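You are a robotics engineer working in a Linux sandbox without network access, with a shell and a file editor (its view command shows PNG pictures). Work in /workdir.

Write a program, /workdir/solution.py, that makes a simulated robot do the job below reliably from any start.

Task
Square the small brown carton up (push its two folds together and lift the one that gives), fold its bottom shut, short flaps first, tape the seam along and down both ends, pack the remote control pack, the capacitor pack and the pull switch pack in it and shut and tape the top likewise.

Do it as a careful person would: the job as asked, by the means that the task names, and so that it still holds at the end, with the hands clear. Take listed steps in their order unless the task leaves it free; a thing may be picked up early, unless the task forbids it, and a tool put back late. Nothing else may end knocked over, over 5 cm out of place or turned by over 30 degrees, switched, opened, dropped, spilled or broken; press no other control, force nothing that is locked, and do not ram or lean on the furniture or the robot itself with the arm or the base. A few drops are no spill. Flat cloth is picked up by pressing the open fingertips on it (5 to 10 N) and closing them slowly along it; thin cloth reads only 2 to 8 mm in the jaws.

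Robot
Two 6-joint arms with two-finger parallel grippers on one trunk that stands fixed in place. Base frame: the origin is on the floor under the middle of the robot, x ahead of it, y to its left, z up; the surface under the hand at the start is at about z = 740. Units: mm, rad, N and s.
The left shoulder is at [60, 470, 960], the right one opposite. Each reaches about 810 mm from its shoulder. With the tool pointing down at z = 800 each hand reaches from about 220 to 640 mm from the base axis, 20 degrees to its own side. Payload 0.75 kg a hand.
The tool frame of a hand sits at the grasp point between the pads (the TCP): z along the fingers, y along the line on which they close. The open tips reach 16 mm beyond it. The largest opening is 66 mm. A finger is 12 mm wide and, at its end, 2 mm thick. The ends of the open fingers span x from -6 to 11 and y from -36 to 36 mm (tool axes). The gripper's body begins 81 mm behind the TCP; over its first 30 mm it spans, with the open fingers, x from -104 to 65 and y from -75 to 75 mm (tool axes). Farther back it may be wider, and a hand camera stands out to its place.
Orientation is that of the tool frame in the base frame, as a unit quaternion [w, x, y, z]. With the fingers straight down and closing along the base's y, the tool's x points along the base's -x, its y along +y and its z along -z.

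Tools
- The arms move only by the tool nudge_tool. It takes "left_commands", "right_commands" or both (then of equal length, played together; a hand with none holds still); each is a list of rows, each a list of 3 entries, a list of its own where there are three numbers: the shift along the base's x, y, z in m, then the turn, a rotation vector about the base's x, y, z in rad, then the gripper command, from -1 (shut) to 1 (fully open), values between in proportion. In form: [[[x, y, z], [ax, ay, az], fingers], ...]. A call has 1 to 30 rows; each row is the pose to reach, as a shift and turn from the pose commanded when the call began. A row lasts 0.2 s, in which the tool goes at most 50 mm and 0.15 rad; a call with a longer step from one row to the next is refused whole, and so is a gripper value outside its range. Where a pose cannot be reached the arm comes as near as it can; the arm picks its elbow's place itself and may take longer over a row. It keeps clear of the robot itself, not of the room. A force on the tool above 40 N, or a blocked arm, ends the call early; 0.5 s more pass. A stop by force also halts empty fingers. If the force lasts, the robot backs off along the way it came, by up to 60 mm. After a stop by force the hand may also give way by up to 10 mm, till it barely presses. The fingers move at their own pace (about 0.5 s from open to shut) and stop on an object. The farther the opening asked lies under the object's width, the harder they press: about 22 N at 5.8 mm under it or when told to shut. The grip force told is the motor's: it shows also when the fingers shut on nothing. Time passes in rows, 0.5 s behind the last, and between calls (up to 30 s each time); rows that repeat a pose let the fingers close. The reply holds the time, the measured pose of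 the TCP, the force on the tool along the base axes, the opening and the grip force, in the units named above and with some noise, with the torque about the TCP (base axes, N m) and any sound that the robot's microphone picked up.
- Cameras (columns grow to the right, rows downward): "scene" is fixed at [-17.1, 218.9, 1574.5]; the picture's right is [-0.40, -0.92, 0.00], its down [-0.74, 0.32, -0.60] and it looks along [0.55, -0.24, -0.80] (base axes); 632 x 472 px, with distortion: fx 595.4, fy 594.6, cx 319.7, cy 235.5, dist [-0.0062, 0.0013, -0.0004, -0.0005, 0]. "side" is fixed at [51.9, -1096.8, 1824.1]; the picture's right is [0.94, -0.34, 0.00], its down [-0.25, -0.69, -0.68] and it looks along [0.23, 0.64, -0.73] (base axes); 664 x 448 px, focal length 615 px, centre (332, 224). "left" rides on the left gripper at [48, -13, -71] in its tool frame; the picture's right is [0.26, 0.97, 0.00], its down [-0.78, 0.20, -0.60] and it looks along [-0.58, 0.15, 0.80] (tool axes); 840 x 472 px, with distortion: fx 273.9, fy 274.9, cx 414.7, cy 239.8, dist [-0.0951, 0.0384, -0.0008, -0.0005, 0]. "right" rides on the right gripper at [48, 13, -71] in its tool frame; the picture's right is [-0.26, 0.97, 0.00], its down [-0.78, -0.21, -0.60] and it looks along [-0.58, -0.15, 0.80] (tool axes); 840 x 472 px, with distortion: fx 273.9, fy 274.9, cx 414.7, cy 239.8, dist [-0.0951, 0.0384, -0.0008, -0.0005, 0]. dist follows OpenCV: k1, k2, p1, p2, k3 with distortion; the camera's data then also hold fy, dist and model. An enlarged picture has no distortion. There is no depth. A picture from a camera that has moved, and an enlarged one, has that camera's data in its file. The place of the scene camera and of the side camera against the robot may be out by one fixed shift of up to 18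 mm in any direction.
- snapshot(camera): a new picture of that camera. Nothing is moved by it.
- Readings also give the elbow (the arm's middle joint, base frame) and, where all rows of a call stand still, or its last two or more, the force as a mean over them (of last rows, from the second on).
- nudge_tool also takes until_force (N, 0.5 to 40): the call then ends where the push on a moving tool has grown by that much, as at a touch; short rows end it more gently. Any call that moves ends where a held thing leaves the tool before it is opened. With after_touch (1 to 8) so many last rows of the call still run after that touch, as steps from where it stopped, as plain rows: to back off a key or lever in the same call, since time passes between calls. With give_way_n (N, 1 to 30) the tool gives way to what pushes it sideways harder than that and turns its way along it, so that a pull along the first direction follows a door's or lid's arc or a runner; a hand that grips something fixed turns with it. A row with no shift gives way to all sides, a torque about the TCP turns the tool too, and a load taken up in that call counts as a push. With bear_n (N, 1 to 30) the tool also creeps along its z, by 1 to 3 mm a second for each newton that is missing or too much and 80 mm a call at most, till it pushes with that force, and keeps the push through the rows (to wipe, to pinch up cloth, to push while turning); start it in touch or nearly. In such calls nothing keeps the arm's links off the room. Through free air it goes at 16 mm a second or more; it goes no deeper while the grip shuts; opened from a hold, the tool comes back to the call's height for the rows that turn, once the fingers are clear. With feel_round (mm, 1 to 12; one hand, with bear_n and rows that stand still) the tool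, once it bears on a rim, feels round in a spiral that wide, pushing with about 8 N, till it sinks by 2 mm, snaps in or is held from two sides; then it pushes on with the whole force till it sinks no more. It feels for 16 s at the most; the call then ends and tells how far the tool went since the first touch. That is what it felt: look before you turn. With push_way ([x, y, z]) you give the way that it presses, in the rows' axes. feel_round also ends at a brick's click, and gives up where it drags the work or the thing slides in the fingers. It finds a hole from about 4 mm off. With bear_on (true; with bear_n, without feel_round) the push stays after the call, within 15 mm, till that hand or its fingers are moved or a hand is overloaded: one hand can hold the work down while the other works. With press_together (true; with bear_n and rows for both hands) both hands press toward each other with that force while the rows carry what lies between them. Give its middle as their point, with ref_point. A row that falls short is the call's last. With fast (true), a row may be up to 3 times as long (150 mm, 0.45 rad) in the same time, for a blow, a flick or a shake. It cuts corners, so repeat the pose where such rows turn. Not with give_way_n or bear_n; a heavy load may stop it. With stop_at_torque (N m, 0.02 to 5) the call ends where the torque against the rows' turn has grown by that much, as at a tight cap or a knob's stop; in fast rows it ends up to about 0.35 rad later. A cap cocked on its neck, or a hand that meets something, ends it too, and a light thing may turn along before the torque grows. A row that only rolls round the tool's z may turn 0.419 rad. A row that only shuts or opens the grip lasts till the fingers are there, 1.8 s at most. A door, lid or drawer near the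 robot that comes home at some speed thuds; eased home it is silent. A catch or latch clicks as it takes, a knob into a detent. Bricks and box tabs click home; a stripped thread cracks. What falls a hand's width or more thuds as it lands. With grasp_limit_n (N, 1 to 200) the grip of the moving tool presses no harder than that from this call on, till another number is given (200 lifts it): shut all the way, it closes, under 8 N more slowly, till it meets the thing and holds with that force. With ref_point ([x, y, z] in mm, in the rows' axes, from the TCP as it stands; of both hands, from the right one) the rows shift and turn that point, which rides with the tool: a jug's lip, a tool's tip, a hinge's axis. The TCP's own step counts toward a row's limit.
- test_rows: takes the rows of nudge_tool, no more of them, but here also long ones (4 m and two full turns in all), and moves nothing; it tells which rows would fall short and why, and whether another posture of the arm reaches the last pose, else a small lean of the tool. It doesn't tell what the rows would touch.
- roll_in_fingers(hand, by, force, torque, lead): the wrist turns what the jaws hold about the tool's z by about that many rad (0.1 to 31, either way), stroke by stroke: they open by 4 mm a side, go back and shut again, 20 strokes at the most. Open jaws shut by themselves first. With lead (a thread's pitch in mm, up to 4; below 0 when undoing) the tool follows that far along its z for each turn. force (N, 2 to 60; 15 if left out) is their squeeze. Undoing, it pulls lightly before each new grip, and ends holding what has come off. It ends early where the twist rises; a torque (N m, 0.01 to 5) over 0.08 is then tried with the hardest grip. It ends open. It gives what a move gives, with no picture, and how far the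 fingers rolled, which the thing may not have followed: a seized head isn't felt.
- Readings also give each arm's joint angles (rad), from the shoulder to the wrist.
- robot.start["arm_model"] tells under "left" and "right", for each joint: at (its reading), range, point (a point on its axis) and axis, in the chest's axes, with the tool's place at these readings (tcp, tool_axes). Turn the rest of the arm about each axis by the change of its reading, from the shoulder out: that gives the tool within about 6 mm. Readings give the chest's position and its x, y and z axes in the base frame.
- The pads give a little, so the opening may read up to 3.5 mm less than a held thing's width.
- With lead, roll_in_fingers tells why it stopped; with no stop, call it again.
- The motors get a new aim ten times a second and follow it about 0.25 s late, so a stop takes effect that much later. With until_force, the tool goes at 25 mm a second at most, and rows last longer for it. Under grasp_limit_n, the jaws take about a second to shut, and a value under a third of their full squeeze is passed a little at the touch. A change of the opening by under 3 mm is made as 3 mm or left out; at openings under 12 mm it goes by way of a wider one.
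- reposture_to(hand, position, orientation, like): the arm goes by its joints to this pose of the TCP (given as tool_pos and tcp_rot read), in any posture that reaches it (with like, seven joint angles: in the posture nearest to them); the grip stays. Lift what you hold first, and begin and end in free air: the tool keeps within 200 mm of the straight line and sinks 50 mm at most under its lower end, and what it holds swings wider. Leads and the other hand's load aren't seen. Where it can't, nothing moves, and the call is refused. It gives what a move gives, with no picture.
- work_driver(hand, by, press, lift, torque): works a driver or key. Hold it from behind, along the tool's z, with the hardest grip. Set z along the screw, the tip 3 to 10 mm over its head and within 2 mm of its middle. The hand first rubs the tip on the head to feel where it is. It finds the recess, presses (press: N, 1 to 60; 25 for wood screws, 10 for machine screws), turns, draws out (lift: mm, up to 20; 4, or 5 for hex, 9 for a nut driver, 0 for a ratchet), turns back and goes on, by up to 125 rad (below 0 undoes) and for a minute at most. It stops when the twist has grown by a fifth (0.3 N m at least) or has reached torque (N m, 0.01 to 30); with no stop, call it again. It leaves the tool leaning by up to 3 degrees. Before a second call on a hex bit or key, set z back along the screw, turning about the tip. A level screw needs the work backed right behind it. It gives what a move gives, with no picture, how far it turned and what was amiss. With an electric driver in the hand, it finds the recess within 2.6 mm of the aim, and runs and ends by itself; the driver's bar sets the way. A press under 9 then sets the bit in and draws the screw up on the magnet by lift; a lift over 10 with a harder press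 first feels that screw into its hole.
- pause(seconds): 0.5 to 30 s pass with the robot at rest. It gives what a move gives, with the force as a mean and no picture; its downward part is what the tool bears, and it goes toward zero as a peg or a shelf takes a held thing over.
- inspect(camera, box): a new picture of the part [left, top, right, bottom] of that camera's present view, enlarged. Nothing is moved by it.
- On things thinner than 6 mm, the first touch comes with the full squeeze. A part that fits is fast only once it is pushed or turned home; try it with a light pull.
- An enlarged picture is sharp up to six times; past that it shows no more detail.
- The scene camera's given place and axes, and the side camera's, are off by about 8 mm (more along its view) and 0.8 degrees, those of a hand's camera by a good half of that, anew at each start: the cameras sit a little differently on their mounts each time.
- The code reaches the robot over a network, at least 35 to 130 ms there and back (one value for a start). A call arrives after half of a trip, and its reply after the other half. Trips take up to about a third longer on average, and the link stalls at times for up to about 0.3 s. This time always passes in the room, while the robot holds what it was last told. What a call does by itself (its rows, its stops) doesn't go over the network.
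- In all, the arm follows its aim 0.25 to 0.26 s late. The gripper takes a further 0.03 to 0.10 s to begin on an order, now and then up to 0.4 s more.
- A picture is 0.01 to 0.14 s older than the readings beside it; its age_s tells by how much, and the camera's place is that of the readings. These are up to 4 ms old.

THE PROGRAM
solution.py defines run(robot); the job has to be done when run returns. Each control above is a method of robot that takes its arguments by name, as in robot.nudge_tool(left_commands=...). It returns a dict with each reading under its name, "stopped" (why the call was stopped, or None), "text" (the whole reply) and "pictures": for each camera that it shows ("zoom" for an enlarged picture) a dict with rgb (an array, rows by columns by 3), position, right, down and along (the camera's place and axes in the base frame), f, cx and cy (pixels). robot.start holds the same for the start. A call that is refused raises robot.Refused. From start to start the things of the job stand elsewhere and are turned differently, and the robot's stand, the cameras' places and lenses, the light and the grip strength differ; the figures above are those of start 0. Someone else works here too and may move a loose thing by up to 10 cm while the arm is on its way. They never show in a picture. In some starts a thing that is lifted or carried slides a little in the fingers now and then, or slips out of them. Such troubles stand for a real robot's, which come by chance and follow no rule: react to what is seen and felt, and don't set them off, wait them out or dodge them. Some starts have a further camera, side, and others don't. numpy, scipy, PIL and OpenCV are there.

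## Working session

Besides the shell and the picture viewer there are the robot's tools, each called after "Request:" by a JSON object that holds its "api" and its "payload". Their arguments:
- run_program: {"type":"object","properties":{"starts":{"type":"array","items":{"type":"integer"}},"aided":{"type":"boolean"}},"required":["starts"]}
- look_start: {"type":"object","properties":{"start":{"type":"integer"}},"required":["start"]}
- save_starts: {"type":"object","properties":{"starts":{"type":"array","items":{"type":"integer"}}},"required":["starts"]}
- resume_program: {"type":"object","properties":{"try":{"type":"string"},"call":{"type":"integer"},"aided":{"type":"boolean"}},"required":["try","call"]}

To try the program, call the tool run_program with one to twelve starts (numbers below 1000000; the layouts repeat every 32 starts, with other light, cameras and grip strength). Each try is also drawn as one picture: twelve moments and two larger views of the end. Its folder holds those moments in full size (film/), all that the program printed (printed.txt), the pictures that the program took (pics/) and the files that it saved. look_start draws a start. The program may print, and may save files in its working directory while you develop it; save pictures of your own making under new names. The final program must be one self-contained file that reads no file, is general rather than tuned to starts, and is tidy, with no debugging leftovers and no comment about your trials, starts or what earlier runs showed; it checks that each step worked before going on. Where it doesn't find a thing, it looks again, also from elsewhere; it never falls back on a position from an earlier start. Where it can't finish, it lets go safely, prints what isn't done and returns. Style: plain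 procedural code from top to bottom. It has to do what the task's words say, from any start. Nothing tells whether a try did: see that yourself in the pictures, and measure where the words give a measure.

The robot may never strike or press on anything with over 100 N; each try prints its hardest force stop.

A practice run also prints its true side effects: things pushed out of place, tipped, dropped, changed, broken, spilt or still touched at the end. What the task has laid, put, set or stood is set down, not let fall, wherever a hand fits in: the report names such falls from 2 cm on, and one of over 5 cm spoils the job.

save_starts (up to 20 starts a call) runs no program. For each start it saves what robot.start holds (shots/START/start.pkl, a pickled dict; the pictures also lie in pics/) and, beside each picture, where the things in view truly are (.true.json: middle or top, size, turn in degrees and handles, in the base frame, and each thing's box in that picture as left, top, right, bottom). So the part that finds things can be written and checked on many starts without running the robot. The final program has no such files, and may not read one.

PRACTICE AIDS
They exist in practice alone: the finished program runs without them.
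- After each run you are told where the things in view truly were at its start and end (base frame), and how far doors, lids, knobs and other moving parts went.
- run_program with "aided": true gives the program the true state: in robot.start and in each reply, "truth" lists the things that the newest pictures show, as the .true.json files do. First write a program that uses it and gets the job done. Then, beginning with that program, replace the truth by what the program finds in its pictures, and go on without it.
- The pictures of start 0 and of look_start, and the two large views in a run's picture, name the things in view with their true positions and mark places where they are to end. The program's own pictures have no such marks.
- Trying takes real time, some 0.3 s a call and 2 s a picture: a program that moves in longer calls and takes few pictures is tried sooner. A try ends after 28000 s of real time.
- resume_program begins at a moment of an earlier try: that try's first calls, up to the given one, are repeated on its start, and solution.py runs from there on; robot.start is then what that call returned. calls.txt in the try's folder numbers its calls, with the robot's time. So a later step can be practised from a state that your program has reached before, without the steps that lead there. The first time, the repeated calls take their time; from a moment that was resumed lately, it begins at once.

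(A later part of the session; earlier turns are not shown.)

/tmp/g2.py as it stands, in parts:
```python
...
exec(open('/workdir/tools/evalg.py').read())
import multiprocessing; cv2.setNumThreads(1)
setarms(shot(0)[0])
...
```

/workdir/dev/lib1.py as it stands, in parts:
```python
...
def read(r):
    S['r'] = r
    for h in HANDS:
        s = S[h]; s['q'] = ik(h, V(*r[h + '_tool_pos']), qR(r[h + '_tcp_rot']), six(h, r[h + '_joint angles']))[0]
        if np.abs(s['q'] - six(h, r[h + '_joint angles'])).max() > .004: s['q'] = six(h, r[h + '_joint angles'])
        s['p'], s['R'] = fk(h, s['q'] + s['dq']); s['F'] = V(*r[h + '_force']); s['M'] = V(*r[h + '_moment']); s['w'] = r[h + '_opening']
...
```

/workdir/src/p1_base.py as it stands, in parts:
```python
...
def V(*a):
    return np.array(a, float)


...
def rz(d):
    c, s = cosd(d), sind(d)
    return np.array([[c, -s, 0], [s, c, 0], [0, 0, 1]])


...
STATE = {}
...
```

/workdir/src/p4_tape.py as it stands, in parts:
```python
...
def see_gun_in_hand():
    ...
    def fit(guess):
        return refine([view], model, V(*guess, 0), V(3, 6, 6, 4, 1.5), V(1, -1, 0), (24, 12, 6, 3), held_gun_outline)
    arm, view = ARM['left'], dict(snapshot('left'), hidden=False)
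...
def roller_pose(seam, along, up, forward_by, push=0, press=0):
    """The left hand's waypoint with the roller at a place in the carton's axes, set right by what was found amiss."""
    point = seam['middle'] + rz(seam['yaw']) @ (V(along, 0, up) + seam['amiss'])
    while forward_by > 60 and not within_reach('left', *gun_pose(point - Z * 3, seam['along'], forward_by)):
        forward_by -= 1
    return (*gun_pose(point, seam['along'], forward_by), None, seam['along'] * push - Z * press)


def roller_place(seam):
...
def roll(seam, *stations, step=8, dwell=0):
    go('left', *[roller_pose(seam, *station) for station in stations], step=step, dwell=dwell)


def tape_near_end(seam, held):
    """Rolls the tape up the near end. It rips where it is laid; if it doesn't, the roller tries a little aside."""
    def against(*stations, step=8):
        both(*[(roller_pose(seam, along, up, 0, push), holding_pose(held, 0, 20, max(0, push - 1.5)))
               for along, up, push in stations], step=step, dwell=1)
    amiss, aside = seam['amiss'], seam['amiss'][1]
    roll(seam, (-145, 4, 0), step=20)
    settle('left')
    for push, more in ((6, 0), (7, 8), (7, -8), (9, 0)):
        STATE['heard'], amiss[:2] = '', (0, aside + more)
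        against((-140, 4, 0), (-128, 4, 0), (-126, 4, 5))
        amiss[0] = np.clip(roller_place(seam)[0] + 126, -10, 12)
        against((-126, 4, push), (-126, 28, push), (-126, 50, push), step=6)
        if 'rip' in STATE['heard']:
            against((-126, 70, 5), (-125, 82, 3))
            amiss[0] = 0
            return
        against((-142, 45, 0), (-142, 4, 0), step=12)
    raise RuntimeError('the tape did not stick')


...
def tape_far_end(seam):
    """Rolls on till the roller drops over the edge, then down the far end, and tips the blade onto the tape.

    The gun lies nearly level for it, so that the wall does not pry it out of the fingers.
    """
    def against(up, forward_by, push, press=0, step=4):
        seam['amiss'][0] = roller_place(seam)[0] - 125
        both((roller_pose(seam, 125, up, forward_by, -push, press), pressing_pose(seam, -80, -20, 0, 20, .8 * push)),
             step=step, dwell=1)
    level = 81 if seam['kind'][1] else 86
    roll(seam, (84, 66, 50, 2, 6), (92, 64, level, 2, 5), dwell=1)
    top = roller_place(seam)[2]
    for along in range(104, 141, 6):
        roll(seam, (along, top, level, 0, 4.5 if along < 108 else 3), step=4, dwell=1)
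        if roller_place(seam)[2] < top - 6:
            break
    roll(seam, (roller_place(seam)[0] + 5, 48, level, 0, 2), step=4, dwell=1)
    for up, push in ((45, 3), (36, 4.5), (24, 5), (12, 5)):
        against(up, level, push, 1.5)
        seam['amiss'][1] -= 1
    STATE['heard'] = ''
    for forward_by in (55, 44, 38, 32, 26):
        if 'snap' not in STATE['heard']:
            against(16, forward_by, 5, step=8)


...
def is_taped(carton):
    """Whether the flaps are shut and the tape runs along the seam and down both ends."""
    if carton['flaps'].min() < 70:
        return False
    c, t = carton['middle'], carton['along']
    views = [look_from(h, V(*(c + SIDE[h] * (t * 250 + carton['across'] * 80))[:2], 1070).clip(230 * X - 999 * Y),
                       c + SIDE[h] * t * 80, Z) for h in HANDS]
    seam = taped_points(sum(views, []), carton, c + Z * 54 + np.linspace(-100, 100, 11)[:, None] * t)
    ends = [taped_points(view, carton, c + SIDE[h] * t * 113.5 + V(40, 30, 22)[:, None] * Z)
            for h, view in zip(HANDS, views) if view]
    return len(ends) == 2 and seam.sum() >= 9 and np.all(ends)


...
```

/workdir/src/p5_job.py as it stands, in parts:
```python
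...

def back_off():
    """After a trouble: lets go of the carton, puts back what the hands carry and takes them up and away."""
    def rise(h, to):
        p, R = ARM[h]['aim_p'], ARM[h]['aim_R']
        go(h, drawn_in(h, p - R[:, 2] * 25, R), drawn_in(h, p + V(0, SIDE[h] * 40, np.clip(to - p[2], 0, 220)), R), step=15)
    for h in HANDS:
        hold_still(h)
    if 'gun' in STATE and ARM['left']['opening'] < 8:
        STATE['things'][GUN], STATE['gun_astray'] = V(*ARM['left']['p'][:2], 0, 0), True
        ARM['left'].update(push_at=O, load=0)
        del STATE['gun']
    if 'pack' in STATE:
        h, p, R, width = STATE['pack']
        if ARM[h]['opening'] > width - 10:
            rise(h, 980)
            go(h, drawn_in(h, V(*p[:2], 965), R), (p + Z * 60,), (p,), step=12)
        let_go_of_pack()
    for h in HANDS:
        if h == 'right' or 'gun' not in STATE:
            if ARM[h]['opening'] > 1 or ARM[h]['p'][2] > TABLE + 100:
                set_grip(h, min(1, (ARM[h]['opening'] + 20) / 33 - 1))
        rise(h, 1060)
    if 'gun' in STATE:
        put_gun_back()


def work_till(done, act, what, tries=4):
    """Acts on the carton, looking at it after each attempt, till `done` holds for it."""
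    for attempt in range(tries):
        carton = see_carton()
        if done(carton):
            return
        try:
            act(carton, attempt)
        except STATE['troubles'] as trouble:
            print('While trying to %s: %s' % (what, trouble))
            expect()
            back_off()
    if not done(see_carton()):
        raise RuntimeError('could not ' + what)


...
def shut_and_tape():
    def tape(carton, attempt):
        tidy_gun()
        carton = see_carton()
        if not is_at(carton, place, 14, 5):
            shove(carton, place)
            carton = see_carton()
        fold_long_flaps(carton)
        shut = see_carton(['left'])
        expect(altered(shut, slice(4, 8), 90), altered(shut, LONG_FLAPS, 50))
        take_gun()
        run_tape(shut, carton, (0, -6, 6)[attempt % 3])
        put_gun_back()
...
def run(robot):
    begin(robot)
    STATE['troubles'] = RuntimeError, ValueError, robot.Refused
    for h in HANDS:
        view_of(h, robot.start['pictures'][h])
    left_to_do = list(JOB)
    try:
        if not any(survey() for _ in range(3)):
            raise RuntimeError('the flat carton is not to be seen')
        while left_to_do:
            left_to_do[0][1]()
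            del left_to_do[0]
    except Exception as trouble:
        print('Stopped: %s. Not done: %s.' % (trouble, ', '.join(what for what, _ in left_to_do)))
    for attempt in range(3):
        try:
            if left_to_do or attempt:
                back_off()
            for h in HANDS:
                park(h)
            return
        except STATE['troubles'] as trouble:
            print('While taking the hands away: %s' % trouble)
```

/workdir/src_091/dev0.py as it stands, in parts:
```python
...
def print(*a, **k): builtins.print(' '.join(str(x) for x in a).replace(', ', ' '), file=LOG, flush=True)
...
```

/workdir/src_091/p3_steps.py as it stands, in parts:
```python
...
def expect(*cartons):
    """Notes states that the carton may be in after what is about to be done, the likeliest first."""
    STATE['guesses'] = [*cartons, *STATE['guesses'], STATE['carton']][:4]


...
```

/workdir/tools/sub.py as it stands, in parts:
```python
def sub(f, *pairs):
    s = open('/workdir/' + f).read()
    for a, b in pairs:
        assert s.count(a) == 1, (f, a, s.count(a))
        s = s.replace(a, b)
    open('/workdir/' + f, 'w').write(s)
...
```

```bash
cd /workdir; sed -i "s/^import multiprocessing;/__name__='__main__'\nimport multiprocessing;/" /tmp/g2.py; timeout 560 python3 /tmp/g2.py
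```

```text
('V(3, 6, 6, 4, 1.5)', 48) 0 mean [1.52 0.47 1.51] sd [2.08 2.57 4.49] max [ 8.18  6.25 10.78]
('V(1, 6, 6, 3, .5)', 48) 0 mean [ 1.55  0.1  -0.37] sd [1.5  1.93 3.47] max [3.87 6.28 9.11]
('V(.5, 6, 6, 3, .2)', 47.7) 0 mean [ 1.27 -0.14  0.51] sd [1.68 1.82 3.65] max [4.23 4.93 9.89]
('V(.5, 6, 3, 1, .2)', 47.7) 0 mean [ 1.52 -0.19  0.18] sd [1.68 1.81 3.21] max [4.21 5.05 7.94]
('V(.2, 6, 6, 3, .1)', 47.7) 0 mean [ 1.37 -0.2   0.38] sd [1.58 1.82 3.65] max [4.   5.08 9.74]
true 0 mean [138.38  30.11 132.31] sd [3.8  1.8  3.17] max [10.31  5.21  9.04]
```

```bash
cd /workdir; for z in z866 z792; do echo $z; grep -h "tape_near_en+10" runs/08[67]*/trace.txt runs/09*/trace.txt | grep $z | sed -E 's/.*rol\[[-0-9]+ [-0-9]+ ([-0-9]+)\].*mod\[[-0-9]+ [-0-9]+ ([-0-9]+)\].*aim\[[^]]*\]( rip)?.*/\1,\2\3/; s/ rip/r/' | tr '\n' ' '; echo; done; grep -h "tape_near" runs/092_start50/trace.txt | head -5 | cut -c1-230;  grep -h "open_carton" runs/092_start37/trace.txt | cut -c1-200
```

```text
z866
7,5r 1,0r -3,-3 3,3r 3,3r -2,-2 -1,-1 1,3r 0,1 -6,-4 0,1 3,3r -1,-1 3,1r 5,4r 3,3r 3,3 5,3 2,2 4,1r 3,1r 3,2 -1,0 -1,1 -4,-3 -1,0 -5,-3 -6,-7 4,3r 2,3r 4,4r 5,6r 3,4 2,0r 1,0r 5,4r -2,-2 3,3r -1,-3 4,4r -3,-3 -2,-2 2,4r -5,-5 
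z792
-2,-4r -2,-3r -2,-3r -2,-4r -2,-4r -5,-4r -2,-2r -3,-3r -5,-2r -8,-6r -6,-4r -6,-3r -8,-5r -2,-2r -5,-4r -3,-3r -1,-3r -2,-2 -2,-3 1,-2r 7,-2r 5,-4r 0,-2r -5,-3r -4,-4r -3,-4r -1,-3 0,-1 -4,-3 -5,-3 -4,-4r -2,-3r -3,-4r -2,-2r -2,-1r 0,-2r -4,-3r -4,-3r -2,-1r -2,-1r -7,-5r -4,-5r -4,-3r -4,-4r 
192 388 tape_near_en+6 l[208 -109 1055] F[1 -10 -2] w22 c[330 20 41 90 90 91 90 91] z866 rol[-145 -6 -4] b47 pry0.2 mod[-145 0 -3] aim[-154 9 66]
193 389 tape_near_en+7 l[209 -109 1061] F[2 -12 -3] w22 c[330 20 41 90 90 91 90 91] z866 rol[-146 -10 2] b47 pry0.1 mod[-145 -3 3] aim[-145 -2 4]
194 391 tape_near_en+10 l[223 -94 1061] F[-1 -11 -5] w22 r[377 41 934] F[8 9 15] w66 c[330 20 41 90 90 91 90 91] z866 rol[-130 -9 2] b47 pry-1.8 mod[-123 1 4] aim[-145 -2 4] rip
195 394 tape_near_en+12 l[230 -90 1117] F[-6 4 -5] w22 r[377 41 934] F[8 8 16] w66 c[329 20 41 90 90 91 90 91] z866 rol[-127 -8 57] b46 pry-4.4 mod[-112 -6 59] aim[-126 -1 4] rip rip
196 395 tape_near_en+14 l[239 -86 1144] F[-2 7 -9] w22 r[375 42 934] F[0 -2 14] w66 c[328 20 41 90 90 91 90 91] z866 rol[-102 -13 85] b46 pry-0.8 mod[-99 -10 87] aim[-122 -3 50]
54 93 open_carton+8 l[328 261 1037] F[2 0 0] w0 c[313 -25 90 2 0 0 0 0] z746
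55 95 open_carton+8 l[312 179 827] F[-2 3 2] w0 c[313 -25 90 2 0 0 0 0] z746
56 97 open_carton+8 r[329 -272 1047] F[2 0 -1] w0 c[313 -25 90 2 0 0 0 0] z746
57 99 open_carton+8 r[312 -227 829] F[0 0 2] w0 c[313 -25 90 2 0 0 0 0] z746
58 100 open_carton+9 l[311 177 767] F[0 2 2] w0 r[311 -224 770] F[0 1 2] w0 c[313 -25 90 2 0 0 0 0] z746
59 101 open_carton+10 r[313 -224 769] F[-3 -2 2] w0 c[313 -25 90 2 0 0 0 0] z746
60 103 open_carton+13 l[310 178 759] F[-5 8 27] w0 r[313 -223 760] F[-3 -3 3] w0 c[313 -25 90 2 0 0 0 0] z746
61 104 open_carton+17 r[314 -205 761] F[-5 -11 7] w0 c[313 -14 90 2 0 0 0 0] z746
62 106 open_carton+18 l[312 177 759] F[-3 27 1] w0 r[316 -205 761] F[0 -24 -3] w0 c[314 -14 90 2 0 0 0 0] z746
63 110 open_carton+23 l[311 178 759] F[1 11 -3] w0 r[318 -188 828] F[-1 -17 1] w0 c[326 -6 94 29 0 0 0 0] z778
64 112 open_carton+23 l[315 144 759] F[-1 -3 3] w0 r[321 -196 868] F[0 -2 2] w0 c[331 -28 94 46 0 0 0 0] z798
65 113 open_carton+23 l[315 144 760] F[0 -1 1] w0 c[330 -28 94 46 0 0 0 0] z798
66 114 open_carton+23 r[322 -198 868] F[0 -2 -2] w0 c[332 -28 94 44 0 0 0 0] z798
78 135 open_carton+8 l[327 244 1047] F[5 -1 -1] w0 c[352 -12 82 10 0 0 0 0] z756
79 138 open_carton+8 l[381 190 827] F[-4 3 1] w0 c[352 -12 82 10 0 0 0 0] z756
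80 139 open_carton+8 r[330 -275 1045] F[4 0 0] w0 c[352 -12 82 10 0 0 0 0] z756
81 141 open_carton+8 r[324 -211 846] F[1 1 2] w0 c[352 -12 82 10 0 0 0 0] z756
82 143 open_carton+9 l[376 187 767] F[-1 1 1] w0 r[324 -207 787] F[1 1 3] w0 c[352 -12 82 10 0 0 0 0] z756
83 144 open_carton+10 l[380 185 767] F[-3 2 2] w0 c[352 -12 82 10 0 0 0 0] z756
84 145 open_carton+13 l[380 186 759] F[-3 3 19] w0 r[324 -208 777] F[1 0 2] w0 c[352 -12 82 10 0 0 0 0] z756
85 147 open_carton+17 r[328 -192 776] F[-5 -11 4] w0 c[354 -3 83 10 0 0 0 0] z755
86 149 open_carton+18 l[380 187 759] F[0 26 1] w0 r[329 -192 776] F[-6 -26 -2] w0 c[354 -3 83 10 0 0 0 0] z755
87 151 open_carton+23 l[380 188 759] F[6 9 -4] w0 r[335 -174 830] F[-4 -17 3] w0 c[357 7 83 32 0 0 0 0] z782
88 154 open_carton+23 l[379 138 761] F[-2 12 1] w0 r[332 -181 878] F[-1 -7 2] w0 c[355 -23 82 57 0 0 0 0] z808
89 157 open_carton+23 l[362 59 759] F[-3 6 1] w0 r[326 -189 899] F[4 3 5] w0 c[344 -67 82 90 0 0 0 0] z823
90 162 open_carton+26 l[353 -20 928] F[1 6 -3] w0 r[326 -198 889] F[4 0 -2] w0 c[338 -111 81 125 0 0 0 0] z905
91 173 open_carton+27 l[353 -22 932] F[1 4 -1] w0 r[326 -199 889] F[3 -2 -3] w0 c[338 -112 81 125 0 0 0 0] z907
92 177 open_carton+28 l[362 36 760] F[-2 3 3] w0 r[328 -195 894] F[-3 -5 -1] w0 c[346 -82 83 97 0 0 0 0] z823
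93 180 open_carton+29 l[367 95 879] F[4 -3 -3] w0 r[319 -265 1016] F[1 0 -3] w0 c[344 -85 83 92 0 0 0 0] z819
```

```bash
cd /workdir; for R in runs/077* runs/08[67]* runs/09*; do echo -n "${R#runs/} "; grep -h "open_carton+\(13\|18\|23\)" $R/trace.txt | head -5 | sed -E 's/.* l\[[-0-9]+ [-0-9]+ ([0-9]+)\] F\[[-0-9]+ ([-0-9]+) ([-0-9]+)\].* c\[[-0-9]+ [-0-9]+ [-0-9]+ ([0-9]+) .*/z\1 y\2 z\3 (\4)|/' | tr '\n' ' '; echo; done; grep -h -B0 "STOP" runs/0[789]*/log.txt | grep -c "passed its limit"; grep "STOP.*passed its limit" runs/0[789]*/log.txt | cut -c1-80
```

```text
077_start0 z760 y4 z24 (2)| z760 y25 z3 (2)| z759 y9 z-5 (30)| z761 y12 z2 (56)| z760 y10 z2 (86)| 
077_start15 z760 y2 z20 (2)| z759 y24 z1 (2)| z759 y10 z-5 (29)| z762 y14 z2 (55)| z761 y11 z3 (86)| 
077_start17 z758 y6 z23 (2)| z758 y26 z3 (2)| z758 y10 z-4 (30)| z760 y14 z2 (57)| z760 y9 z2 (89)| 
077_start19 z759 y4 z22 (2)| z759 y24 z2 (2)| z759 y9 z-5 (29)| z761 y12 z2 (56)| z760 y9 z2 (86)| 
077_start2 z759 y4 z21 (2)| z760 y23 z2 (2)| z760 y10 z-5 (29)| z761 y14 z2 (55)| z759 y14 z4 (84)| 
077_start23 z760 y4 z21 (2)| z760 y25 z2 (2)| z760 y10 z-4 (29)| z760 y15 z2 (55)| z760 y12 z4 (85)| 
077_start25 z759 y6 z24 (2)| z759 y25 z1 (2)| z759 y10 z-6 (29)| z762 y13 z2 (55)| z760 y10 z2 (86)| 
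077_start6 z758 y6 z22 (2)| z759 y26 z2 (2)| z759 y9 z-5 (32)| z760 y13 z2 (58)| z760 y7 z3 (90)| 
086_start33 z758 y5 z21 (2)| z758 y24 z2 (2)| z758 y9 z-5 (29)| z760 y14 z2 (55)| z758 y13 z4 (85)| 
086_start35 z759 y6 z24 (2)| z759 y22 z1 (2)| z759 y9 z-4 (30)| z760 y13 z2 (55)| z758 y12 z3 (84)| 
086_start39 z758 y6 z23 (2)| z760 y24 z3 (2)| z759 y10 z-6 (29)| z763 y14 z2 (56)| z758 y10 z2 (86)| 
086_start45 z758 y3 z18 (2)| z759 y24 z-1 (2)| z759 y9 z-6 (29)| z760 y14 z1 (56)| z759 y12 z2 (87)| 
086_start52 z759 y4 z26 (2)| z759 y26 z4 (2)| z760 y13 z-3 (29)| z760 y13 z3 (56)| z759 y10 z2 (86)| 
086_start55 z759 y4 z20 (2)| z759 y25 z2 (2)| z760 y9 z-4 (29)| z760 y14 z3 (54)| z760 y13 z3 (86)| 
087_start36 z759 y5 z22 (2)| z760 y24 z1 (2)| z759 y10 z-6 (30)| z761 y12 z2 (56)| z761 y10 z3 (87)| 
087_start40 z759 y2 z13 (2)| z759 y24 z1 (2)| z759 y10 z-6 (30)| z763 y13 z2 (57)| z760 y10 z3 (87)| 
087_start41 z759 y7 z29 (2)| z759 y26 z3 (2)| z759 y11 z-2 (29)| z760 y14 z2 (56)| z760 y9 z2 (87)| 
087_start42 z759 y3 z19 (2)| z759 y25 z3 (2)| z759 y12 z-4 (30)| z762 y13 z2 (56)| z761 y9 z2 (88)| 
087_start44 z758 y3 z18 (2)| z758 y24 z1 (2)| z757 y13 z-8 (29)| z761 y13 z2 (55)| z760 y10 z3 (88)| 
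087_start48 z758 y5 z25 (2)| z758 y25 z0 (2)| z758 y10 z-6 (29)| z762 y12 z1 (56)| z759 y9 z2 (87)| 
090_start42 
091_start50 z759 y4 z20 (2)| z760 y25 z1 (2)| z759 y9 z-2 (31)| z761 y12 z2 (58)| z762 y6 z2 (91)| 
091_start53 z758 y5 z20 (2)| z758 y25 z1 (2)| z758 y9 z-6 (29)| z761 y12 z2 (57)| z758 y11 z2 (85)| 
091_start54 z759 y4 z23 (2)| z760 y22 z2 (2)| z759 y11 z-4 (29)| z761 y13 z2 (55)| z759 y10 z3 (86)| 
091_start74 z759 y4 z19 (2)| z759 y24 z4 (2)| z759 y11 z-6 (30)| z760 y13 z2 (56)| z760 y9 z2 (87)| 
091_start80 z758 y5 z22 (2)| z758 y23 z1 (2)| z758 y10 z-6 (28)| z759 y13 z1 (55)| z759 y10 z3 (86)| 
091_start87 z760 y4 z21 (2)| z759 y24 z2 (2)| z759 y9 z-6 (30)| z760 y13 z2 (55)| z758 y12 z2 (85)| 
092_start32 z759 y6 z24 (2)| z760 y26 z1 (2)| z759 y9 z-5 (30)| z760 y13 z2 (56)| z759 y10 z2 (86)| 
092_start34 z759 y6 z25 (2)| z760 y27 z4 (2)| z760 y10 z-4 (32)| z761 y13 z3 (69)| z759 y12 z2 (107)| 
092_start37 z759 y8 z27 (2)| z759 y27 z1 (2)| z759 y11 z-3 (29)| z759 y-3 z3 (46)| z760 y-1 z1 (46)| 
092_start38 z757 y2 z14 (2)| z758 y24 z2 (2)| z758 y8 z-6 (29)| z761 y13 z2 (55)| z759 y11 z2 (85)| 
092_start50 z759 y4 z21 (2)| z759 y24 z4 (2)| z759 y11 z-3 (28)| z761 y13 z2 (54)| z759 y12 z3 (84)| 
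092_start53 z758 y1 z17 (2)| z758 y22 z-2 (2)| z758 y10 z-8 (30)| z762 y12 z2 (57)| z760 y10 z3 (86)| 
7
runs/071_start25/log.txt:   STOP 430 stopped in row 1 (right hand): the force on
runs/083_start2/log.txt:   STOP 465 stopped in row 26 (left hand): the force on 
runs/084_start2/log.txt:   STOP 470 stopped in row 5 (left hand): the force on t
runs/085_start2/log.txt:   STOP 468 stopped in row 10 (left hand): the force on 
runs/087_start36/log.txt:   STOP 339 stopped in row 1 (right hand): the force on
runs/091_start74/log.txt:   STOP 558 stopped in row 5 (left hand): the force on 
runs/092_start37/log.txt:   STOP 64 stopped in row 9 (left hand): the force on t
```

```bash
cd /workdir; cat > /tmp/e.py <<'EOF'
exec(open('/workdir/tools/sub.py').read())
sub('src/p4_tape.py',
('V(3, 6, 6, 4, 1.5), V(1, -1, 0)', 'V(.8, 6, 4, 1.5, .3), V(1, -1, 0)'),
('''    """The left hand's waypoint with the roller at a place in the carton's axes, set right by what was found amiss."""
    point = seam['middle'] + rz(seam['yaw']) @ (V(along, 0, up) + seam['amiss'])
''', '''    """The left hand's waypoint with the roller at a place in the carton's axes, set right by what was found amiss.

    It allows for the soft wrist, which lets the roller drift aside, and for the arm's reach.
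    """
    drift = np.interp(along, (-126, -100, 60, 100, 125), (np.interp(up, (4, 50, 82), (0, -3.5, -6)), -4, -2, 2, 3))
    point = seam['middle'] + rz(seam['yaw']) @ (V(along, -drift, up) + seam['amiss'])
'''),
('''    amiss, aside = seam['amiss'], seam['amiss'][1]
    roll(seam, (-145, 4, 0), step=20)
''', '''    amiss, aside, low = seam['amiss'], seam['amiss'][1], 13 if seam['kind'][1] else 6
    roll(seam, (-145, low, 0), step=20)
'''),
('''against((-140, 4, 0), (-128, 4, 0), (-126, 4, 5))''', '''against((-140, low, 0), (-128, low, 0), (-126, low, 5))'''),
('''against((-126, 4, push), (-126, 28, push), (-126, 50, push), step=6)''', '''against((-126, low, push), (-126, 28, push), (-126, 50, push), step=6)'''),
('''against((-142, 45, 0), (-142, 4, 0), step=12)''', '''against((-142, 45, 0), (-142, low, 0), step=12)'''),
('''        seam['amiss'][1] -= 1
''', '''        seam['amiss'][1] -= .7
'''),
('V(40, 30, 22)[:, None] * Z', 'V(40, 30, 22, 10)[:, None] * Z'))
sub('src/p5_job.py',
('''def back_off():
    """After a trouble: lets go of the carton, puts back what the hands carry and takes them up and away."""''', '''def free_hands():
    """Lets go of the carton, puts back what the hands carry and takes them up and away."""'''),
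('''def work_till(''', '''def back_off():
    """Frees the hands after a trouble, even if more troubles come on the way."""
    for attempt in range(3):
        try:
            return free_hands()
        except STATE['troubles'] as trouble:
            print('While freeing the hands: %s' % trouble)
            expect()
    raise RuntimeError('could not free the hands')


def work_till('''),
('(0, -6, 6)[attempt % 3]', '(0, -4, 4)[attempt % 3]'),
('''    for attempt in range(3):
        try:
            if left_to_do or attempt:''', '''    for attempt in range(2):
        try:
            if left_to_do or attempt:'''))
EOF
python3 /tmp/e.py; tools/b.sh src/dev1.py; timeout 300 python3 tools/dry2.py 0 6 tape 2>&1 | tail -8
```

```text
ok
0 time 876 pics 54 turn  tape None  T[333  20  41] [362 -40]4.0r37/13/12/10 [362 -40]12.0r22/0/0/12 [362 -40]12.0r22/0/0/-20 T[354   0  42]
6 time 926 pics 58 turn  tape None  T[333  20  41] [330  70]7.0r30/7/0/34 [330  10]12.0r22/0/0/12 [330  10]12.0r22/0/0/-20 T[354   0  42]
take_gun:78 < tape:88                        tab 7@0 things 10@0
take_gun:80 < tape:88                        tab 7@0 things 10@0
tape_along:258 < run_tape:300                gap 24@0
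tape_far_end:282 < run_tape:301              llim 1@0
tape_far_end:287 < run_tape:301              llim 4@0
```

Request:
{"api": "run_program", "payload": {"starts": [38,43,46,47,49,51], "aided": true}}

```text
start 38: the program ran to its end; ended at 940 s after 491 calls; force stops 0; side effects: none; picture: runs/093_start38/film.png
truly, at the start (base frame, mm): small brown carton middle [320.0, 8.0, 742.0], turned -109.0 degrees; remote control pack middle [526.0, -18.0, 755.0], turned -98.0 degrees; small brown carton inside top [277.0, 22.0, 818.0], turned -109.0 degrees; capacitor pack middle [533.0, -184.0, 759.0], turned -85.0 degrees; pull switch pack middle [440.0, -215.0, 757.0], turned -111.0 degrees; small brown carton back top flap middle [356.0, -162.0, 751.0], turned to 0.0 degrees (shut 90.0, open 0.0); small brown carton back wall middle [272.0, -134.0, 751.0], turned to 178.0 degrees (shut 90.0, open 0.0); small brown carton left wall middle [331.0, 42.0, 748.0], turned to 2.0 degrees (shut 90.0, open 0.0); small brown carton left bottom flap middle [250.0, 69.0, 748.0], turned to 0.0 degrees (shut 90.0, open 0.0); small brown carton left top flap middle [411.0, 15.0, 748.0], turned to 0.0 degrees (shut 90.0, open 0.0); small brown carton front bottom flap middle [235.0, 37.0, 742.0], turned to 0.0 degrees (shut 90.0, open 0.0); small brown carton front top flap middle [404.0, -20.0, 742.0], turned to 0.0 degrees (shut 90.0, open 0.0); small brown carton back bottom flap middle [188.0, -106.0, 751.0], turned to 0.0 degrees (shut 90.0, open 0.0); red tape gun middle [356.0, 355.0, 769.0], turned 2.0 degrees; blue plug middle [554.0, -458.0, 746.0], turned 179.0 degrees; carton leaflet middle [701.0, 25.0, 873.0], turned -97.0 degrees
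truly, at the end (base frame, mm): small brown carton middle [406.0, -56.0, 792.0], turned -136.0 degrees; remote control pack middle [392.0, -9.0, 762.0], turned -138.0 degrees; small brown carton inside top [352.0, -2.0, 748.0], turned -136.0 degrees; capacitor pack middle [369.0, 60.0, 766.0], turned -134.0 degrees; pull switch pack middle [302.0, 1.0, 764.0], turned -134.0 degrees; red tape gun middle [356.0, 356.0, 769.0], turned 2.0 degrees; small brown carton right top flap middle [298.0, -53.0, 839.0], turned to 90.0 degrees (shut 90.0, open 0.0); small brown carton left top flap middle [404.0, 49.0, 839.0], turned to 90.0 degrees (shut 90.0, open 0.0); small brown carton right wall middle [271.0, -80.0, 792.0], turned to 89.1 degrees (shut 90.0, open 0.0); small brown carton front top flap middle [379.0, -29.0, 843.0], turned to 90.3 degrees (shut 90.0, open 0.0); small brown carton back top flap middle [324.0, 25.0, 843.0], turned to 90.3 degrees (shut 90.0, open 0.0); small brown carton left wall middle [431.0, 76.0, 792.0], turned to 89.1 degrees (shut 90.0, open 0.0); small brown carton back wall middle [297.0, 52.0, 792.0], turned to 90.9 degrees (shut 90.0, open 0.0); blue plug middle [554.0, -458.0, 746.0], turned 179.0 degrees; green plug middle [590.0, -458.0, 746.0], turned 179.0 degrees; small brown carton left bottom flap middle [404.0, 49.0, 745.0], turned to 89.7 degrees (shut 90.0, open 0.0)
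truly, parts that move: small brown carton back top flap turns from 90 (shut) to 0 (open) degrees: 0 at the start, -130.9 to 90.4 on the way, 90.3 at the end; small brown carton back wall turns from 90 (shut) to 0 (open) degrees: 178 at the start, 45 to 178 on the way, 90.9 at the end; small brown carton left wall turns from 90 (shut) to 0 (open) degrees: 2 at the start, 2 to 135 on the way, 89.1 at the end; small brown carton left bottom flap turns from 90 (shut) to 0 (open) degrees: 0 at the start, -3.4 to 141.1 on the way, 89.7 at the end; small brown carton left top flap turns from 90 (shut) to 0 (open) degrees: 0 at the start, -5.7 to 134.5 on the way, 90 at the end; small brown carton front bottom flap turns from 90 (shut) to 0 (open) degrees: 0 at the start, -1.5 to 90.3 on the way, 90 at the end; small brown carton front top flap turns from 90 (shut) to 0 (open) degrees: 0 at the start, -135.4 to 90.3 on the way, 90.3 at the end; small brown carton back bottom flap turns from 90 (shut) to 0 (open) degrees: 0 at the start, -1.5 to 90.3 on the way, 90 at the end

start 43: the program ran to its end; ended at 944 s after 502 calls; force stops 0; side effects: none; picture: runs/093_start43/film.png
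truly, at the start (base frame, mm): small brown carton middle [413.0, 215.0, 742.0], turned -91.0 degrees; remote control pack middle [607.0, 70.0, 755.0], turned -99.0 degrees; small brown carton inside top [369.0, 216.0, 818.0], turned -91.0 degrees; capacitor pack middle [608.0, -130.0, 759.0], turned -96.0 degrees; pull switch pack middle [509.0, -156.0, 757.0], turned -96.0 degrees; red tape gun middle [456.0, 459.0, 769.0], turned 9.0 degrees; small brown carton left wall middle [414.0, 250.0, 748.0], turned to 2.0 degrees (shut 90.0, open 0.0); small brown carton left bottom flap middle [329.0, 252.0, 748.0], turned to 0.0 degrees (shut 90.0, open 0.0); small brown carton right bottom flap middle [325.0, 32.0, 744.0], turned to -0.0 degrees (shut 90.0, open 0.0); small brown carton left top flap middle [499.0, 248.0, 748.0], turned to 0.0 degrees (shut 90.0, open 0.0); small brown carton back bottom flap middle [321.0, 67.0, 751.0], turned to 0.0 degrees (shut 90.0, open 0.0); small brown carton back wall middle [410.0, 65.0, 751.0], turned to 178.0 degrees (shut 90.0, open 0.0); small brown carton front bottom flap middle [324.0, 217.0, 742.0], turned to 0.0 degrees (shut 90.0, open 0.0); small brown carton front top flap middle [502.0, 213.0, 742.0], turned to 0.0 degrees (shut 90.0, open 0.0); small brown carton back top flap middle [499.0, 63.0, 751.0], turned to 0.0 degrees (shut 90.0, open 0.0)
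truly, at the end (base frame, mm): small brown carton middle [410.0, -56.0, 792.0], turned -137.0 degrees; small brown carton inside top [357.0, 0.0, 748.0], turned -137.0 degrees; capacitor pack middle [376.0, 61.0, 766.0], turned -137.0 degrees; pull switch pack middle [306.0, 1.0, 764.0], turned -137.0 degrees; small brown carton right top flap middle [302.0, -51.0, 839.0], turned to 90.0 degrees (shut 90.0, open 0.0); small brown carton right wall middle [275.0, -78.0, 792.0], turned to 88.8 degrees (shut 90.0, open 0.0); small brown carton left top flap middle [410.0, 49.0, 839.0], turned to 90.0 degrees (shut 90.0, open 0.0); red tape gun middle [461.0, 459.0, 769.0], turned 10.0 degrees; small brown carton front top flap middle [384.0, -28.0, 843.0], turned to 90.3 degrees (shut 90.0, open 0.0); small brown carton back top flap middle [329.0, 26.0, 843.0], turned to 90.3 degrees (shut 90.0, open 0.0); small brown carton left wall middle [437.0, 76.0, 792.0], turned to 88.8 degrees (shut 90.0, open 0.0); small brown carton back wall middle [302.0, 54.0, 792.0], turned to 91.2 degrees (shut 90.0, open 0.0); small brown carton left bottom flap middle [410.0, 49.0, 745.0], turned to 89.7 degrees (shut 90.0, open 0.0); small brown carton front bottom flap middle [384.0, -28.0, 742.0], turned to 90.0 degrees (shut 90.0, open 0.0); small brown carton back bottom flap middle [329.0, 26.0, 742.0], turned to 90.0 degrees (shut 90.0, open 0.0); blue plug middle [654.0, -358.0, 746.0], turned 179.0 degrees
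truly, parts that move: small brown carton left wall turns from 90 (shut) to 0 (open) degrees: 2 at the start, 2 to 135 on the way, 88.8 at the end; small brown carton left bottom flap turns from 90 (shut) to 0 (open) degrees: 0 at the start, -3.7 to 141.8 on the way, 89.7 at the end; small brown carton right bottom flap turns from 90 (shut) to 0 (open) degrees: -0 at the start, -1.9 to 141.8 on the way, 89.7 at the end; small brown carton left top flap turns from 90 (shut) to 0 (open) degrees: 0 at the start, -3.9 to 134.4 on the way, 90 at the end; small brown carton back bottom flap turns from 90 (shut) to 0 (open) degrees: 0 at the start, -0.7 to 90.3 on the way, 90 at the end; small brown carton back wall turns from 90 (shut) to 0 (open) degrees: 178 at the start, 45 to 178 on the way, 91.2 at the end; small brown carton front bottom flap turns from 90 (shut) to 0 (open) degrees: 0 at the start, -1.1 to 90.3 on the way, 90 at the end; small brown carton front top flap turns from 90 (shut) to 0 (open) degrees: 0 at the start, -134 to 90.3 on the way, 90.3 at the end

start 46: the program ran to its end; ended at 935 s after 485 calls; force stops 0; side effects: none; picture: runs/093_start46/film.png
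truly, at the start (base frame, mm): remote control pack middle [494.0, -55.0, 755.0], turned -92.0 degrees; small brown carton inside top [308.0, 140.0, 818.0], turned -106.0 degrees; capacitor pack middle [550.0, -231.0, 759.0], turned -118.0 degrees; pull switch pack middle [453.0, -231.0, 757.0], turned -88.0 degrees; small brown carton left wall middle [360.0, 161.0, 748.0], turned to 2.0 degrees (shut 90.0, open 0.0); small brown carton left bottom flap middle [278.0, 184.0, 748.0], turned to 0.0 degrees (shut 90.0, open 0.0); small brown carton left top flap middle [442.0, 139.0, 748.0], turned to 0.0 degrees (shut 90.0, open 0.0); red tape gun middle [354.0, 345.0, 769.0], turned 0.0 degrees; small brown carton front bottom flap middle [265.0, 151.0, 742.0], turned to 0.0 degrees (shut 90.0, open 0.0); small brown carton front top flap middle [436.0, 104.0, 742.0], turned to 0.0 degrees (shut 90.0, open 0.0); small brown carton back wall middle [310.0, -17.0, 751.0], turned to 178.0 degrees (shut 90.0, open 0.0); small brown carton right wall middle [301.0, -51.0, 744.0], turned to 2.0 degrees (shut 90.0, open 0.0); small brown carton back bottom flap middle [225.0, 7.0, 751.0], turned to 0.0 degrees (shut 90.0, open 0.0); small brown carton right bottom flap middle [219.0, -28.0, 744.0], turned to -0.0 degrees (shut 90.0, open 0.0); small brown carton right top flap middle [383.0, -73.0, 744.0], turned to -0.0 degrees (shut 90.0, open 0.0); small brown carton back top flap middle [396.0, -41.0, 751.0], turned to 0.0 degrees (shut 90.0, open 0.0)
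truly, at the end (base frame, mm): small brown carton middle [404.0, -52.0, 792.0], turned -137.0 degrees; remote control pack middle [392.0, -5.0, 762.0], turned -137.0 degrees; small brown carton inside top [352.0, 4.0, 748.0], turned -137.0 degrees; capacitor pack middle [373.0, 68.0, 766.0], turned -133.0 degrees; pull switch pack middle [300.0, 8.0, 764.0], turned -137.0 degrees; red tape gun middle [347.0, 345.0, 769.0], turned 0.0 degrees; small brown carton right top flap middle [296.0, -46.0, 839.0], turned to 90.0 degrees (shut 90.0, open 0.0); small brown carton left top flap middle [406.0, 53.0, 839.0], turned to 90.0 degrees (shut 90.0, open 0.0); small brown carton back top flap middle [324.0, 31.0, 843.0], turned to 90.3 degrees (shut 90.0, open 0.0); small brown carton right wall middle [269.0, -73.0, 792.0], turned to 88.8 degrees (shut 90.0, open 0.0); small brown carton front top flap middle [378.0, -24.0, 843.0], turned to 90.3 degrees (shut 90.0, open 0.0); small brown carton left wall middle [433.0, 79.0, 792.0], turned to 88.8 degrees (shut 90.0, open 0.0); small brown carton back wall middle [298.0, 59.0, 792.0], turned to 91.2 degrees (shut 90.0, open 0.0); blue plug middle [554.0, -458.0, 746.0], turned 179.0 degrees; small brown carton right bottom flap middle [296.0, -46.0, 745.0], turned to 89.7 degrees (shut 90.0, open 0.0); small brown carton left bottom flap middle [406.0, 53.0, 745.0], turned to 89.7 degrees (shut 90.0, open 0.0)
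truly, parts that move: small brown carton left wall turns from 90 (shut) to 0 (open) degrees: 2 at the start, 2 to 135 on the way, 88.8 at the end; small brown carton left bottom flap turns from 90 (shut) to 0 (open) degrees: 0 at the start, -1.3 to 141.1 on the way, 89.7 at the end; small brown carton left top flap turns from 90 (shut) to 0 (open) degrees: 0 at the start, -2.9 to 134.4 on the way, 90 at the end; small brown carton front bottom flap turns from 90 (shut) to 0 (open) degrees: 0 at the start, -1.5 to 90.4 on the way, 90 at the end; small brown carton front top flap turns from 90 (shut) to 0 (open) degrees: 0 at the start, -135 to 90.3 on the way, 90.3 at the end; small brown carton back wall turns from 90 (shut) to 0 (open) degrees: 178 at the start, 45 to 178 on the way, 91.2 at the end; small brown carton right wall turns from 90 (shut) to 0 (open) degrees: 2 at the start, 2 to 135 on the way, 88.8 at the end; small brown carton back bottom flap turns from 90 (shut) to 0 (open) degrees: 0 at the start, 0 to 90.4 on the way, 90 at the end

start 47: the program ran to its end; ended at 913 s after 461 calls; force stops 0; side effects: none; picture: runs/093_start47/film.png
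truly, at the start (base frame, mm): small brown carton middle [388.0, 9.0, 742.0], turned -101.0 degrees; remote control pack middle [569.0, -154.0, 755.0], turned -94.0 degrees; small brown carton inside top [344.0, 18.0, 818.0], turned -101.0 degrees; capacitor pack middle [589.0, -354.0, 759.0], turned -107.0 degrees; pull switch pack middle [507.0, -351.0, 757.0], turned -84.0 degrees; small brown carton right top flap middle [436.0, -189.0, 744.0], turned to -0.0 degrees (shut 90.0, open 0.0); small brown carton back top flap middle [446.0, -155.0, 751.0], turned to 0.0 degrees (shut 90.0, open 0.0); small brown carton back wall middle [359.0, -138.0, 751.0], turned to 178.0 degrees (shut 90.0, open 0.0); small brown carton left bottom flap middle [311.0, 60.0, 748.0], turned to 0.0 degrees (shut 90.0, open 0.0); small brown carton front bottom flap middle [301.0, 26.0, 742.0], turned to 0.0 degrees (shut 90.0, open 0.0); small brown carton left wall middle [394.0, 44.0, 748.0], turned to 2.0 degrees (shut 90.0, open 0.0); small brown carton back bottom flap middle [272.0, -121.0, 751.0], turned to 0.0 degrees (shut 90.0, open 0.0); small brown carton front top flap middle [475.0, -8.0, 742.0], turned to 0.0 degrees (shut 90.0, open 0.0); small brown carton left top flap middle [478.0, 27.0, 748.0], turned to 0.0 degrees (shut 90.0, open 0.0); blue plug middle [604.0, -558.0, 746.0], turned 179.0 degrees; green plug middle [640.0, -558.0, 746.0], turned 179.0 degrees
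truly, at the end (base frame, mm): small brown carton middle [398.0, -54.0, 792.0], turned -139.0 degrees; remote control pack middle [384.0, -8.0, 762.0], turned -142.0 degrees; small brown carton inside top [348.0, 4.0, 748.0], turned -139.0 degrees; capacitor pack middle [368.0, 63.0, 766.0], turned -139.0 degrees; pull switch pack middle [298.0, 9.0, 764.0], turned -141.0 degrees; red tape gun middle [419.0, 267.0, 769.0], turned 14.0 degrees; small brown carton left top flap middle [404.0, 51.0, 839.0], turned to 90.0 degrees (shut 90.0, open 0.0); small brown carton right top flap middle [291.0, -44.0, 839.0], turned to 90.0 degrees (shut 90.0, open 0.0); small brown carton back top flap middle [322.0, 32.0, 843.0], turned to 90.3 degrees (shut 90.0, open 0.0); small brown carton left wall middle [432.0, 77.0, 792.0], turned to 89.3 degrees (shut 90.0, open 0.0); small brown carton back wall middle [297.0, 61.0, 792.0], turned to 90.7 degrees (shut 90.0, open 0.0); small brown carton front top flap middle [373.0, -25.0, 843.0], turned to 90.3 degrees (shut 90.0, open 0.0); small brown carton right wall middle [263.0, -69.0, 792.0], turned to 89.3 degrees (shut 90.0, open 0.0); small brown carton left bottom flap middle [404.0, 51.0, 745.0], turned to 89.7 degrees (shut 90.0, open 0.0); small brown carton back bottom flap middle [322.0, 32.0, 742.0], turned to 90.0 degrees (shut 90.0, open 0.0); small brown carton front bottom flap middle [373.0, -25.0, 742.0], turned to 90.0 degrees (shut 90.0, open 0.0)
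truly, parts that move: small brown carton right top flap turns from 90 (shut) to 0 (open) degrees: -0 at the start, -5 to 138.8 on the way, 90 at the end; small brown carton back top flap turns from 90 (shut) to 0 (open) degrees: 0 at the start, -128.6 to 90.4 on the way, 90.3 at the end; small brown carton back wall turns from 90 (shut) to 0 (open) degrees: 178 at the start, 45 to 178 on the way, 90.7 at the end; small brown carton left bottom flap turns from 90 (shut) to 0 (open) degrees: 0 at the start, 0 to 140.7 on the way, 89.7 at the end; small brown carton front bottom flap turns from 90 (shut) to 0 (open) degrees: 0 at the start, 0 to 90.4 on the way, 90 at the end; small brown carton left wall turns from 90 (shut) to 0 (open) degrees: 2 at the start, 2 to 135 on the way, 89.3 at the end; small brown carton back bottom flap turns from 90 (shut) to 0 (open) degrees: 0 at the start, 0 to 90.4 on the way, 90 at the end; small brown carton front top flap turns from 90 (shut) to 0 (open) degrees: 0 at the start, -136.2 to 90.4 on the way, 90.3 at the end

start 49: the program ran to its end; ended at 883 s after 462 calls; force stops 0; side effects: none; picture: runs/093_start49/film.png
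truly, at the start (base frame, mm): remote control pack middle [599.0, -56.0, 755.0], turned -77.0 degrees; small brown carton inside top [363.0, 139.0, 818.0], turned -110.0 degrees; capacitor pack middle [602.0, -240.0, 759.0], turned -60.0 degrees; pull switch pack middle [476.0, -211.0, 757.0], turned -94.0 degrees; small brown carton left bottom flap middle [337.0, 186.0, 748.0], turned to 0.0 degrees (shut 90.0, open 0.0); small brown carton left wall middle [417.0, 157.0, 748.0], turned to 2.0 degrees (shut 90.0, open 0.0); small brown carton front bottom flap middle [321.0, 154.0, 742.0], turned to 0.0 degrees (shut 90.0, open 0.0); small brown carton right bottom flap middle [262.0, -21.0, 744.0], turned to -0.0 degrees (shut 90.0, open 0.0); small brown carton right wall middle [342.0, -50.0, 744.0], turned to 2.0 degrees (shut 90.0, open 0.0); small brown carton back bottom flap middle [270.0, 13.0, 751.0], turned to 0.0 degrees (shut 90.0, open 0.0); small brown carton back wall middle [354.0, -17.0, 751.0], turned to 178.0 degrees (shut 90.0, open 0.0); small brown carton left top flap middle [497.0, 128.0, 748.0], turned to 0.0 degrees (shut 90.0, open 0.0); red tape gun middle [421.0, 384.0, 769.0], turned 14.0 degrees; small brown carton front top flap middle [488.0, 94.0, 742.0], turned to 0.0 degrees (shut 90.0, open 0.0); small brown carton right top flap middle [421.0, -79.0, 744.0], turned to -0.0 degrees (shut 90.0, open 0.0); small brown carton back top flap middle [437.0, -47.0, 751.0], turned to 0.0 degrees (shut 90.0, open 0.0)
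truly, at the end (base frame, mm): small brown carton middle [398.0, -57.0, 792.0], turned -141.0 degrees; remote control pack middle [390.0, -6.0, 762.0], turned -136.0 degrees; small brown carton inside top [349.0, 3.0, 748.0], turned -141.0 degrees; capacitor pack middle [373.0, 65.0, 766.0], turned -135.0 degrees; pull switch pack middle [302.0, 12.0, 764.0], turned -140.0 degrees; red tape gun middle [416.0, 384.0, 769.0], turned 14.0 degrees; small brown carton right top flap middle [291.0, -44.0, 839.0], turned to 90.3 degrees (shut 90.0, open 0.0); small brown carton left top flap middle [406.0, 48.0, 839.0], turned to 90.2 degrees (shut 90.0, open 0.0); small brown carton front top flap middle [374.0, -27.0, 843.0], turned to 90.3 degrees (shut 90.0, open 0.0); small brown carton back top flap middle [324.0, 32.0, 843.0], turned to 90.3 degrees (shut 90.0, open 0.0); small brown carton right wall middle [262.0, -68.0, 792.0], turned to 89.3 degrees (shut 90.0, open 0.0); small brown carton back wall middle [300.0, 61.0, 792.0], turned to 90.7 degrees (shut 90.0, open 0.0); small brown carton left wall middle [436.0, 73.0, 792.0], turned to 89.3 degrees (shut 90.0, open 0.0); small brown carton right bottom flap middle [291.0, -44.0, 745.0], turned to 89.7 degrees (shut 90.0, open 0.0); small brown carton left bottom flap middle [406.0, 48.0, 745.0], turned to 89.7 degrees (shut 90.0, open 0.0); small brown carton front bottom flap middle [374.0, -27.0, 742.0], turned to 90.0 degrees (shut 90.0, open 0.0)
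truly, parts that move: small brown carton left bottom flap turns from 90 (shut) to 0 (open) degrees: 0 at the start, -1.8 to 141.2 on the way, 89.7 at the end; small brown carton left wall turns from 90 (shut) to 0 (open) degrees: 2 at the start, 2 to 135 on the way, 89.3 at the end; small brown carton front bottom flap turns from 90 (shut) to 0 (open) degrees: 0 at the start, -1.5 to 90.4 on the way, 90 at the end; small brown carton right bottom flap turns from 90 (shut) to 0 (open) degrees: -0 at the start, -4.3 to 141 on the way, 89.7 at the end; small brown carton right wall turns from 90 (shut) to 0 (open) degrees: 2 at the start, 2 to 135 on the way, 89.3 at the end; small brown carton back bottom flap turns from 90 (shut) to 0 (open) degrees: 0 at the start, -1.5 to 90.4 on the way, 90 at the end; small brown carton back wall turns from 90 (shut) to 0 (open) degrees: 178 at the start, 45 to 178 on the way, 90.7 at the end; small brown carton left top flap turns from 90 (shut) to 0 (open) degrees: 0 at the start, -4 to 134.4 on the way, 90.2 at the end

start 51: the program ran to its end; ended at 713 s after 406 calls; force stops 0; side effects: none; picture: runs/093_start51/film.png
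truly, at the start (base frame, mm): small brown carton middle [432.0, 70.0, 742.0], turned -120.0 degrees; remote control pack middle [653.0, -92.0, 755.0], turned -109.0 degrees; small brown carton inside top [393.0, 92.0, 818.0], turned -120.0 degrees; capacitor pack middle [623.0, -253.0, 759.0], turned -83.0 degrees; pull switch pack middle [515.0, -290.0, 757.0], turned -105.0 degrees; small brown carton left bottom flap middle [376.0, 142.0, 748.0], turned to 0.0 degrees (shut 90.0, open 0.0); small brown carton front bottom flap middle [355.0, 114.0, 742.0], turned to 0.0 degrees (shut 90.0, open 0.0); small brown carton left wall middle [449.0, 100.0, 748.0], turned to 2.0 degrees (shut 90.0, open 0.0); small brown carton back bottom flap middle [281.0, -17.0, 751.0], turned to 0.0 degrees (shut 90.0, open 0.0); small brown carton back wall middle [358.0, -60.0, 751.0], turned to 178.0 degrees (shut 90.0, open 0.0); small brown carton right bottom flap middle [267.0, -49.0, 744.0], turned to -0.0 degrees (shut 90.0, open 0.0); small brown carton left top flap middle [523.0, 58.0, 748.0], turned to 0.0 degrees (shut 90.0, open 0.0); small brown carton right wall middle [340.0, -91.0, 744.0], turned to 2.0 degrees (shut 90.0, open 0.0); small brown carton front top flap middle [509.0, 26.0, 742.0], turned to 0.0 degrees (shut 90.0, open 0.0); small brown carton back top flap middle [435.0, -104.0, 751.0], turned to 0.0 degrees (shut 90.0, open 0.0); small brown carton right top flap middle [414.0, -133.0, 744.0], turned to -0.0 degrees (shut 90.0, open 0.0)
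truly, at the end (base frame, mm): small brown carton middle [409.0, 8.0, 792.0], turned -89.0 degrees; remote control pack middle [362.0, 34.0, 762.0], turned -88.0 degrees; small brown carton inside top [333.0, 7.0, 748.0], turned -89.0 degrees; capacitor pack middle [623.0, -253.0, 759.0], turned -83.0 degrees; pull switch pack middle [515.0, -290.0, 757.0], turned -105.0 degrees; small brown carton left top flap middle [331.0, 120.0, 877.0], turned to -1.1 degrees (shut 90.0, open 0.0); small brown carton right top flap middle [334.0, -106.0, 877.0], turned to -1.0 degrees (shut 90.0, open 0.0); red tape gun middle [450.0, 324.0, 769.0], turned -5.0 degrees; small brown carton left wall middle [331.0, 119.0, 792.0], turned to 90.0 degrees (shut 90.0, open 0.0); small brown carton right wall middle [334.0, -105.0, 792.0], turned to 90.0 degrees (shut 90.0, open 0.0); small brown carton left bottom flap middle [331.0, 81.0, 746.0], turned to 89.9 degrees (shut 90.0, open 0.0); small brown carton front top flap middle [447.0, 8.0, 850.0], turned to -78.9 degrees (shut 90.0, open 0.0); small brown carton back top flap middle [219.0, 6.0, 853.0], turned to -75.0 degrees (shut 90.0, open 0.0); small brown carton right bottom flap middle [333.0, -67.0, 746.0], turned to 89.9 degrees (shut 90.0, open 0.0); small brown carton back wall middle [256.0, 6.0, 792.0], turned to 90.0 degrees (shut 90.0, open 0.0); small brown carton front bottom flap middle [371.0, 7.0, 742.0], turned to 90.2 degrees (shut 90.0, open 0.0)
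truly, parts that move: small brown carton left bottom flap turns from 90 (shut) to 0 (open) degrees: 0 at the start, -0.3 to 140.8 on the way, 89.9 at the end; small brown carton front bottom flap turns from 90 (shut) to 0 (open) degrees: 0 at the start, -1.5 to 90.4 on the way, 90.2 at the end; small brown carton left wall turns from 90 (shut) to 0 (open) degrees: 2 at the start, 2 to 135 on the way, 90 at the end; small brown carton back bottom flap turns from 90 (shut) to 0 (open) degrees: 0 at the start, -1.5 to 90.4 on the way, 90.2 at the end; small brown carton back wall turns from 90 (shut) to 0 (open) degrees: 178 at the start, 45 to 178 on the way, 90 at the end; small brown carton right bottom flap turns from 90 (shut) to 0 (open) degrees: -0 at the start, -2.4 to 141 on the way, 89.9 at the end; small brown carton left top flap turns from 90 (shut) to 0 (open) degrees: 0 at the start, -1.1 to 0 on the way, -1.1 at the end; small brown carton right wall turns from 90 (shut) to 0 (open) degrees: 2 at the start, 2 to 135 on the way, 90 at the end
```

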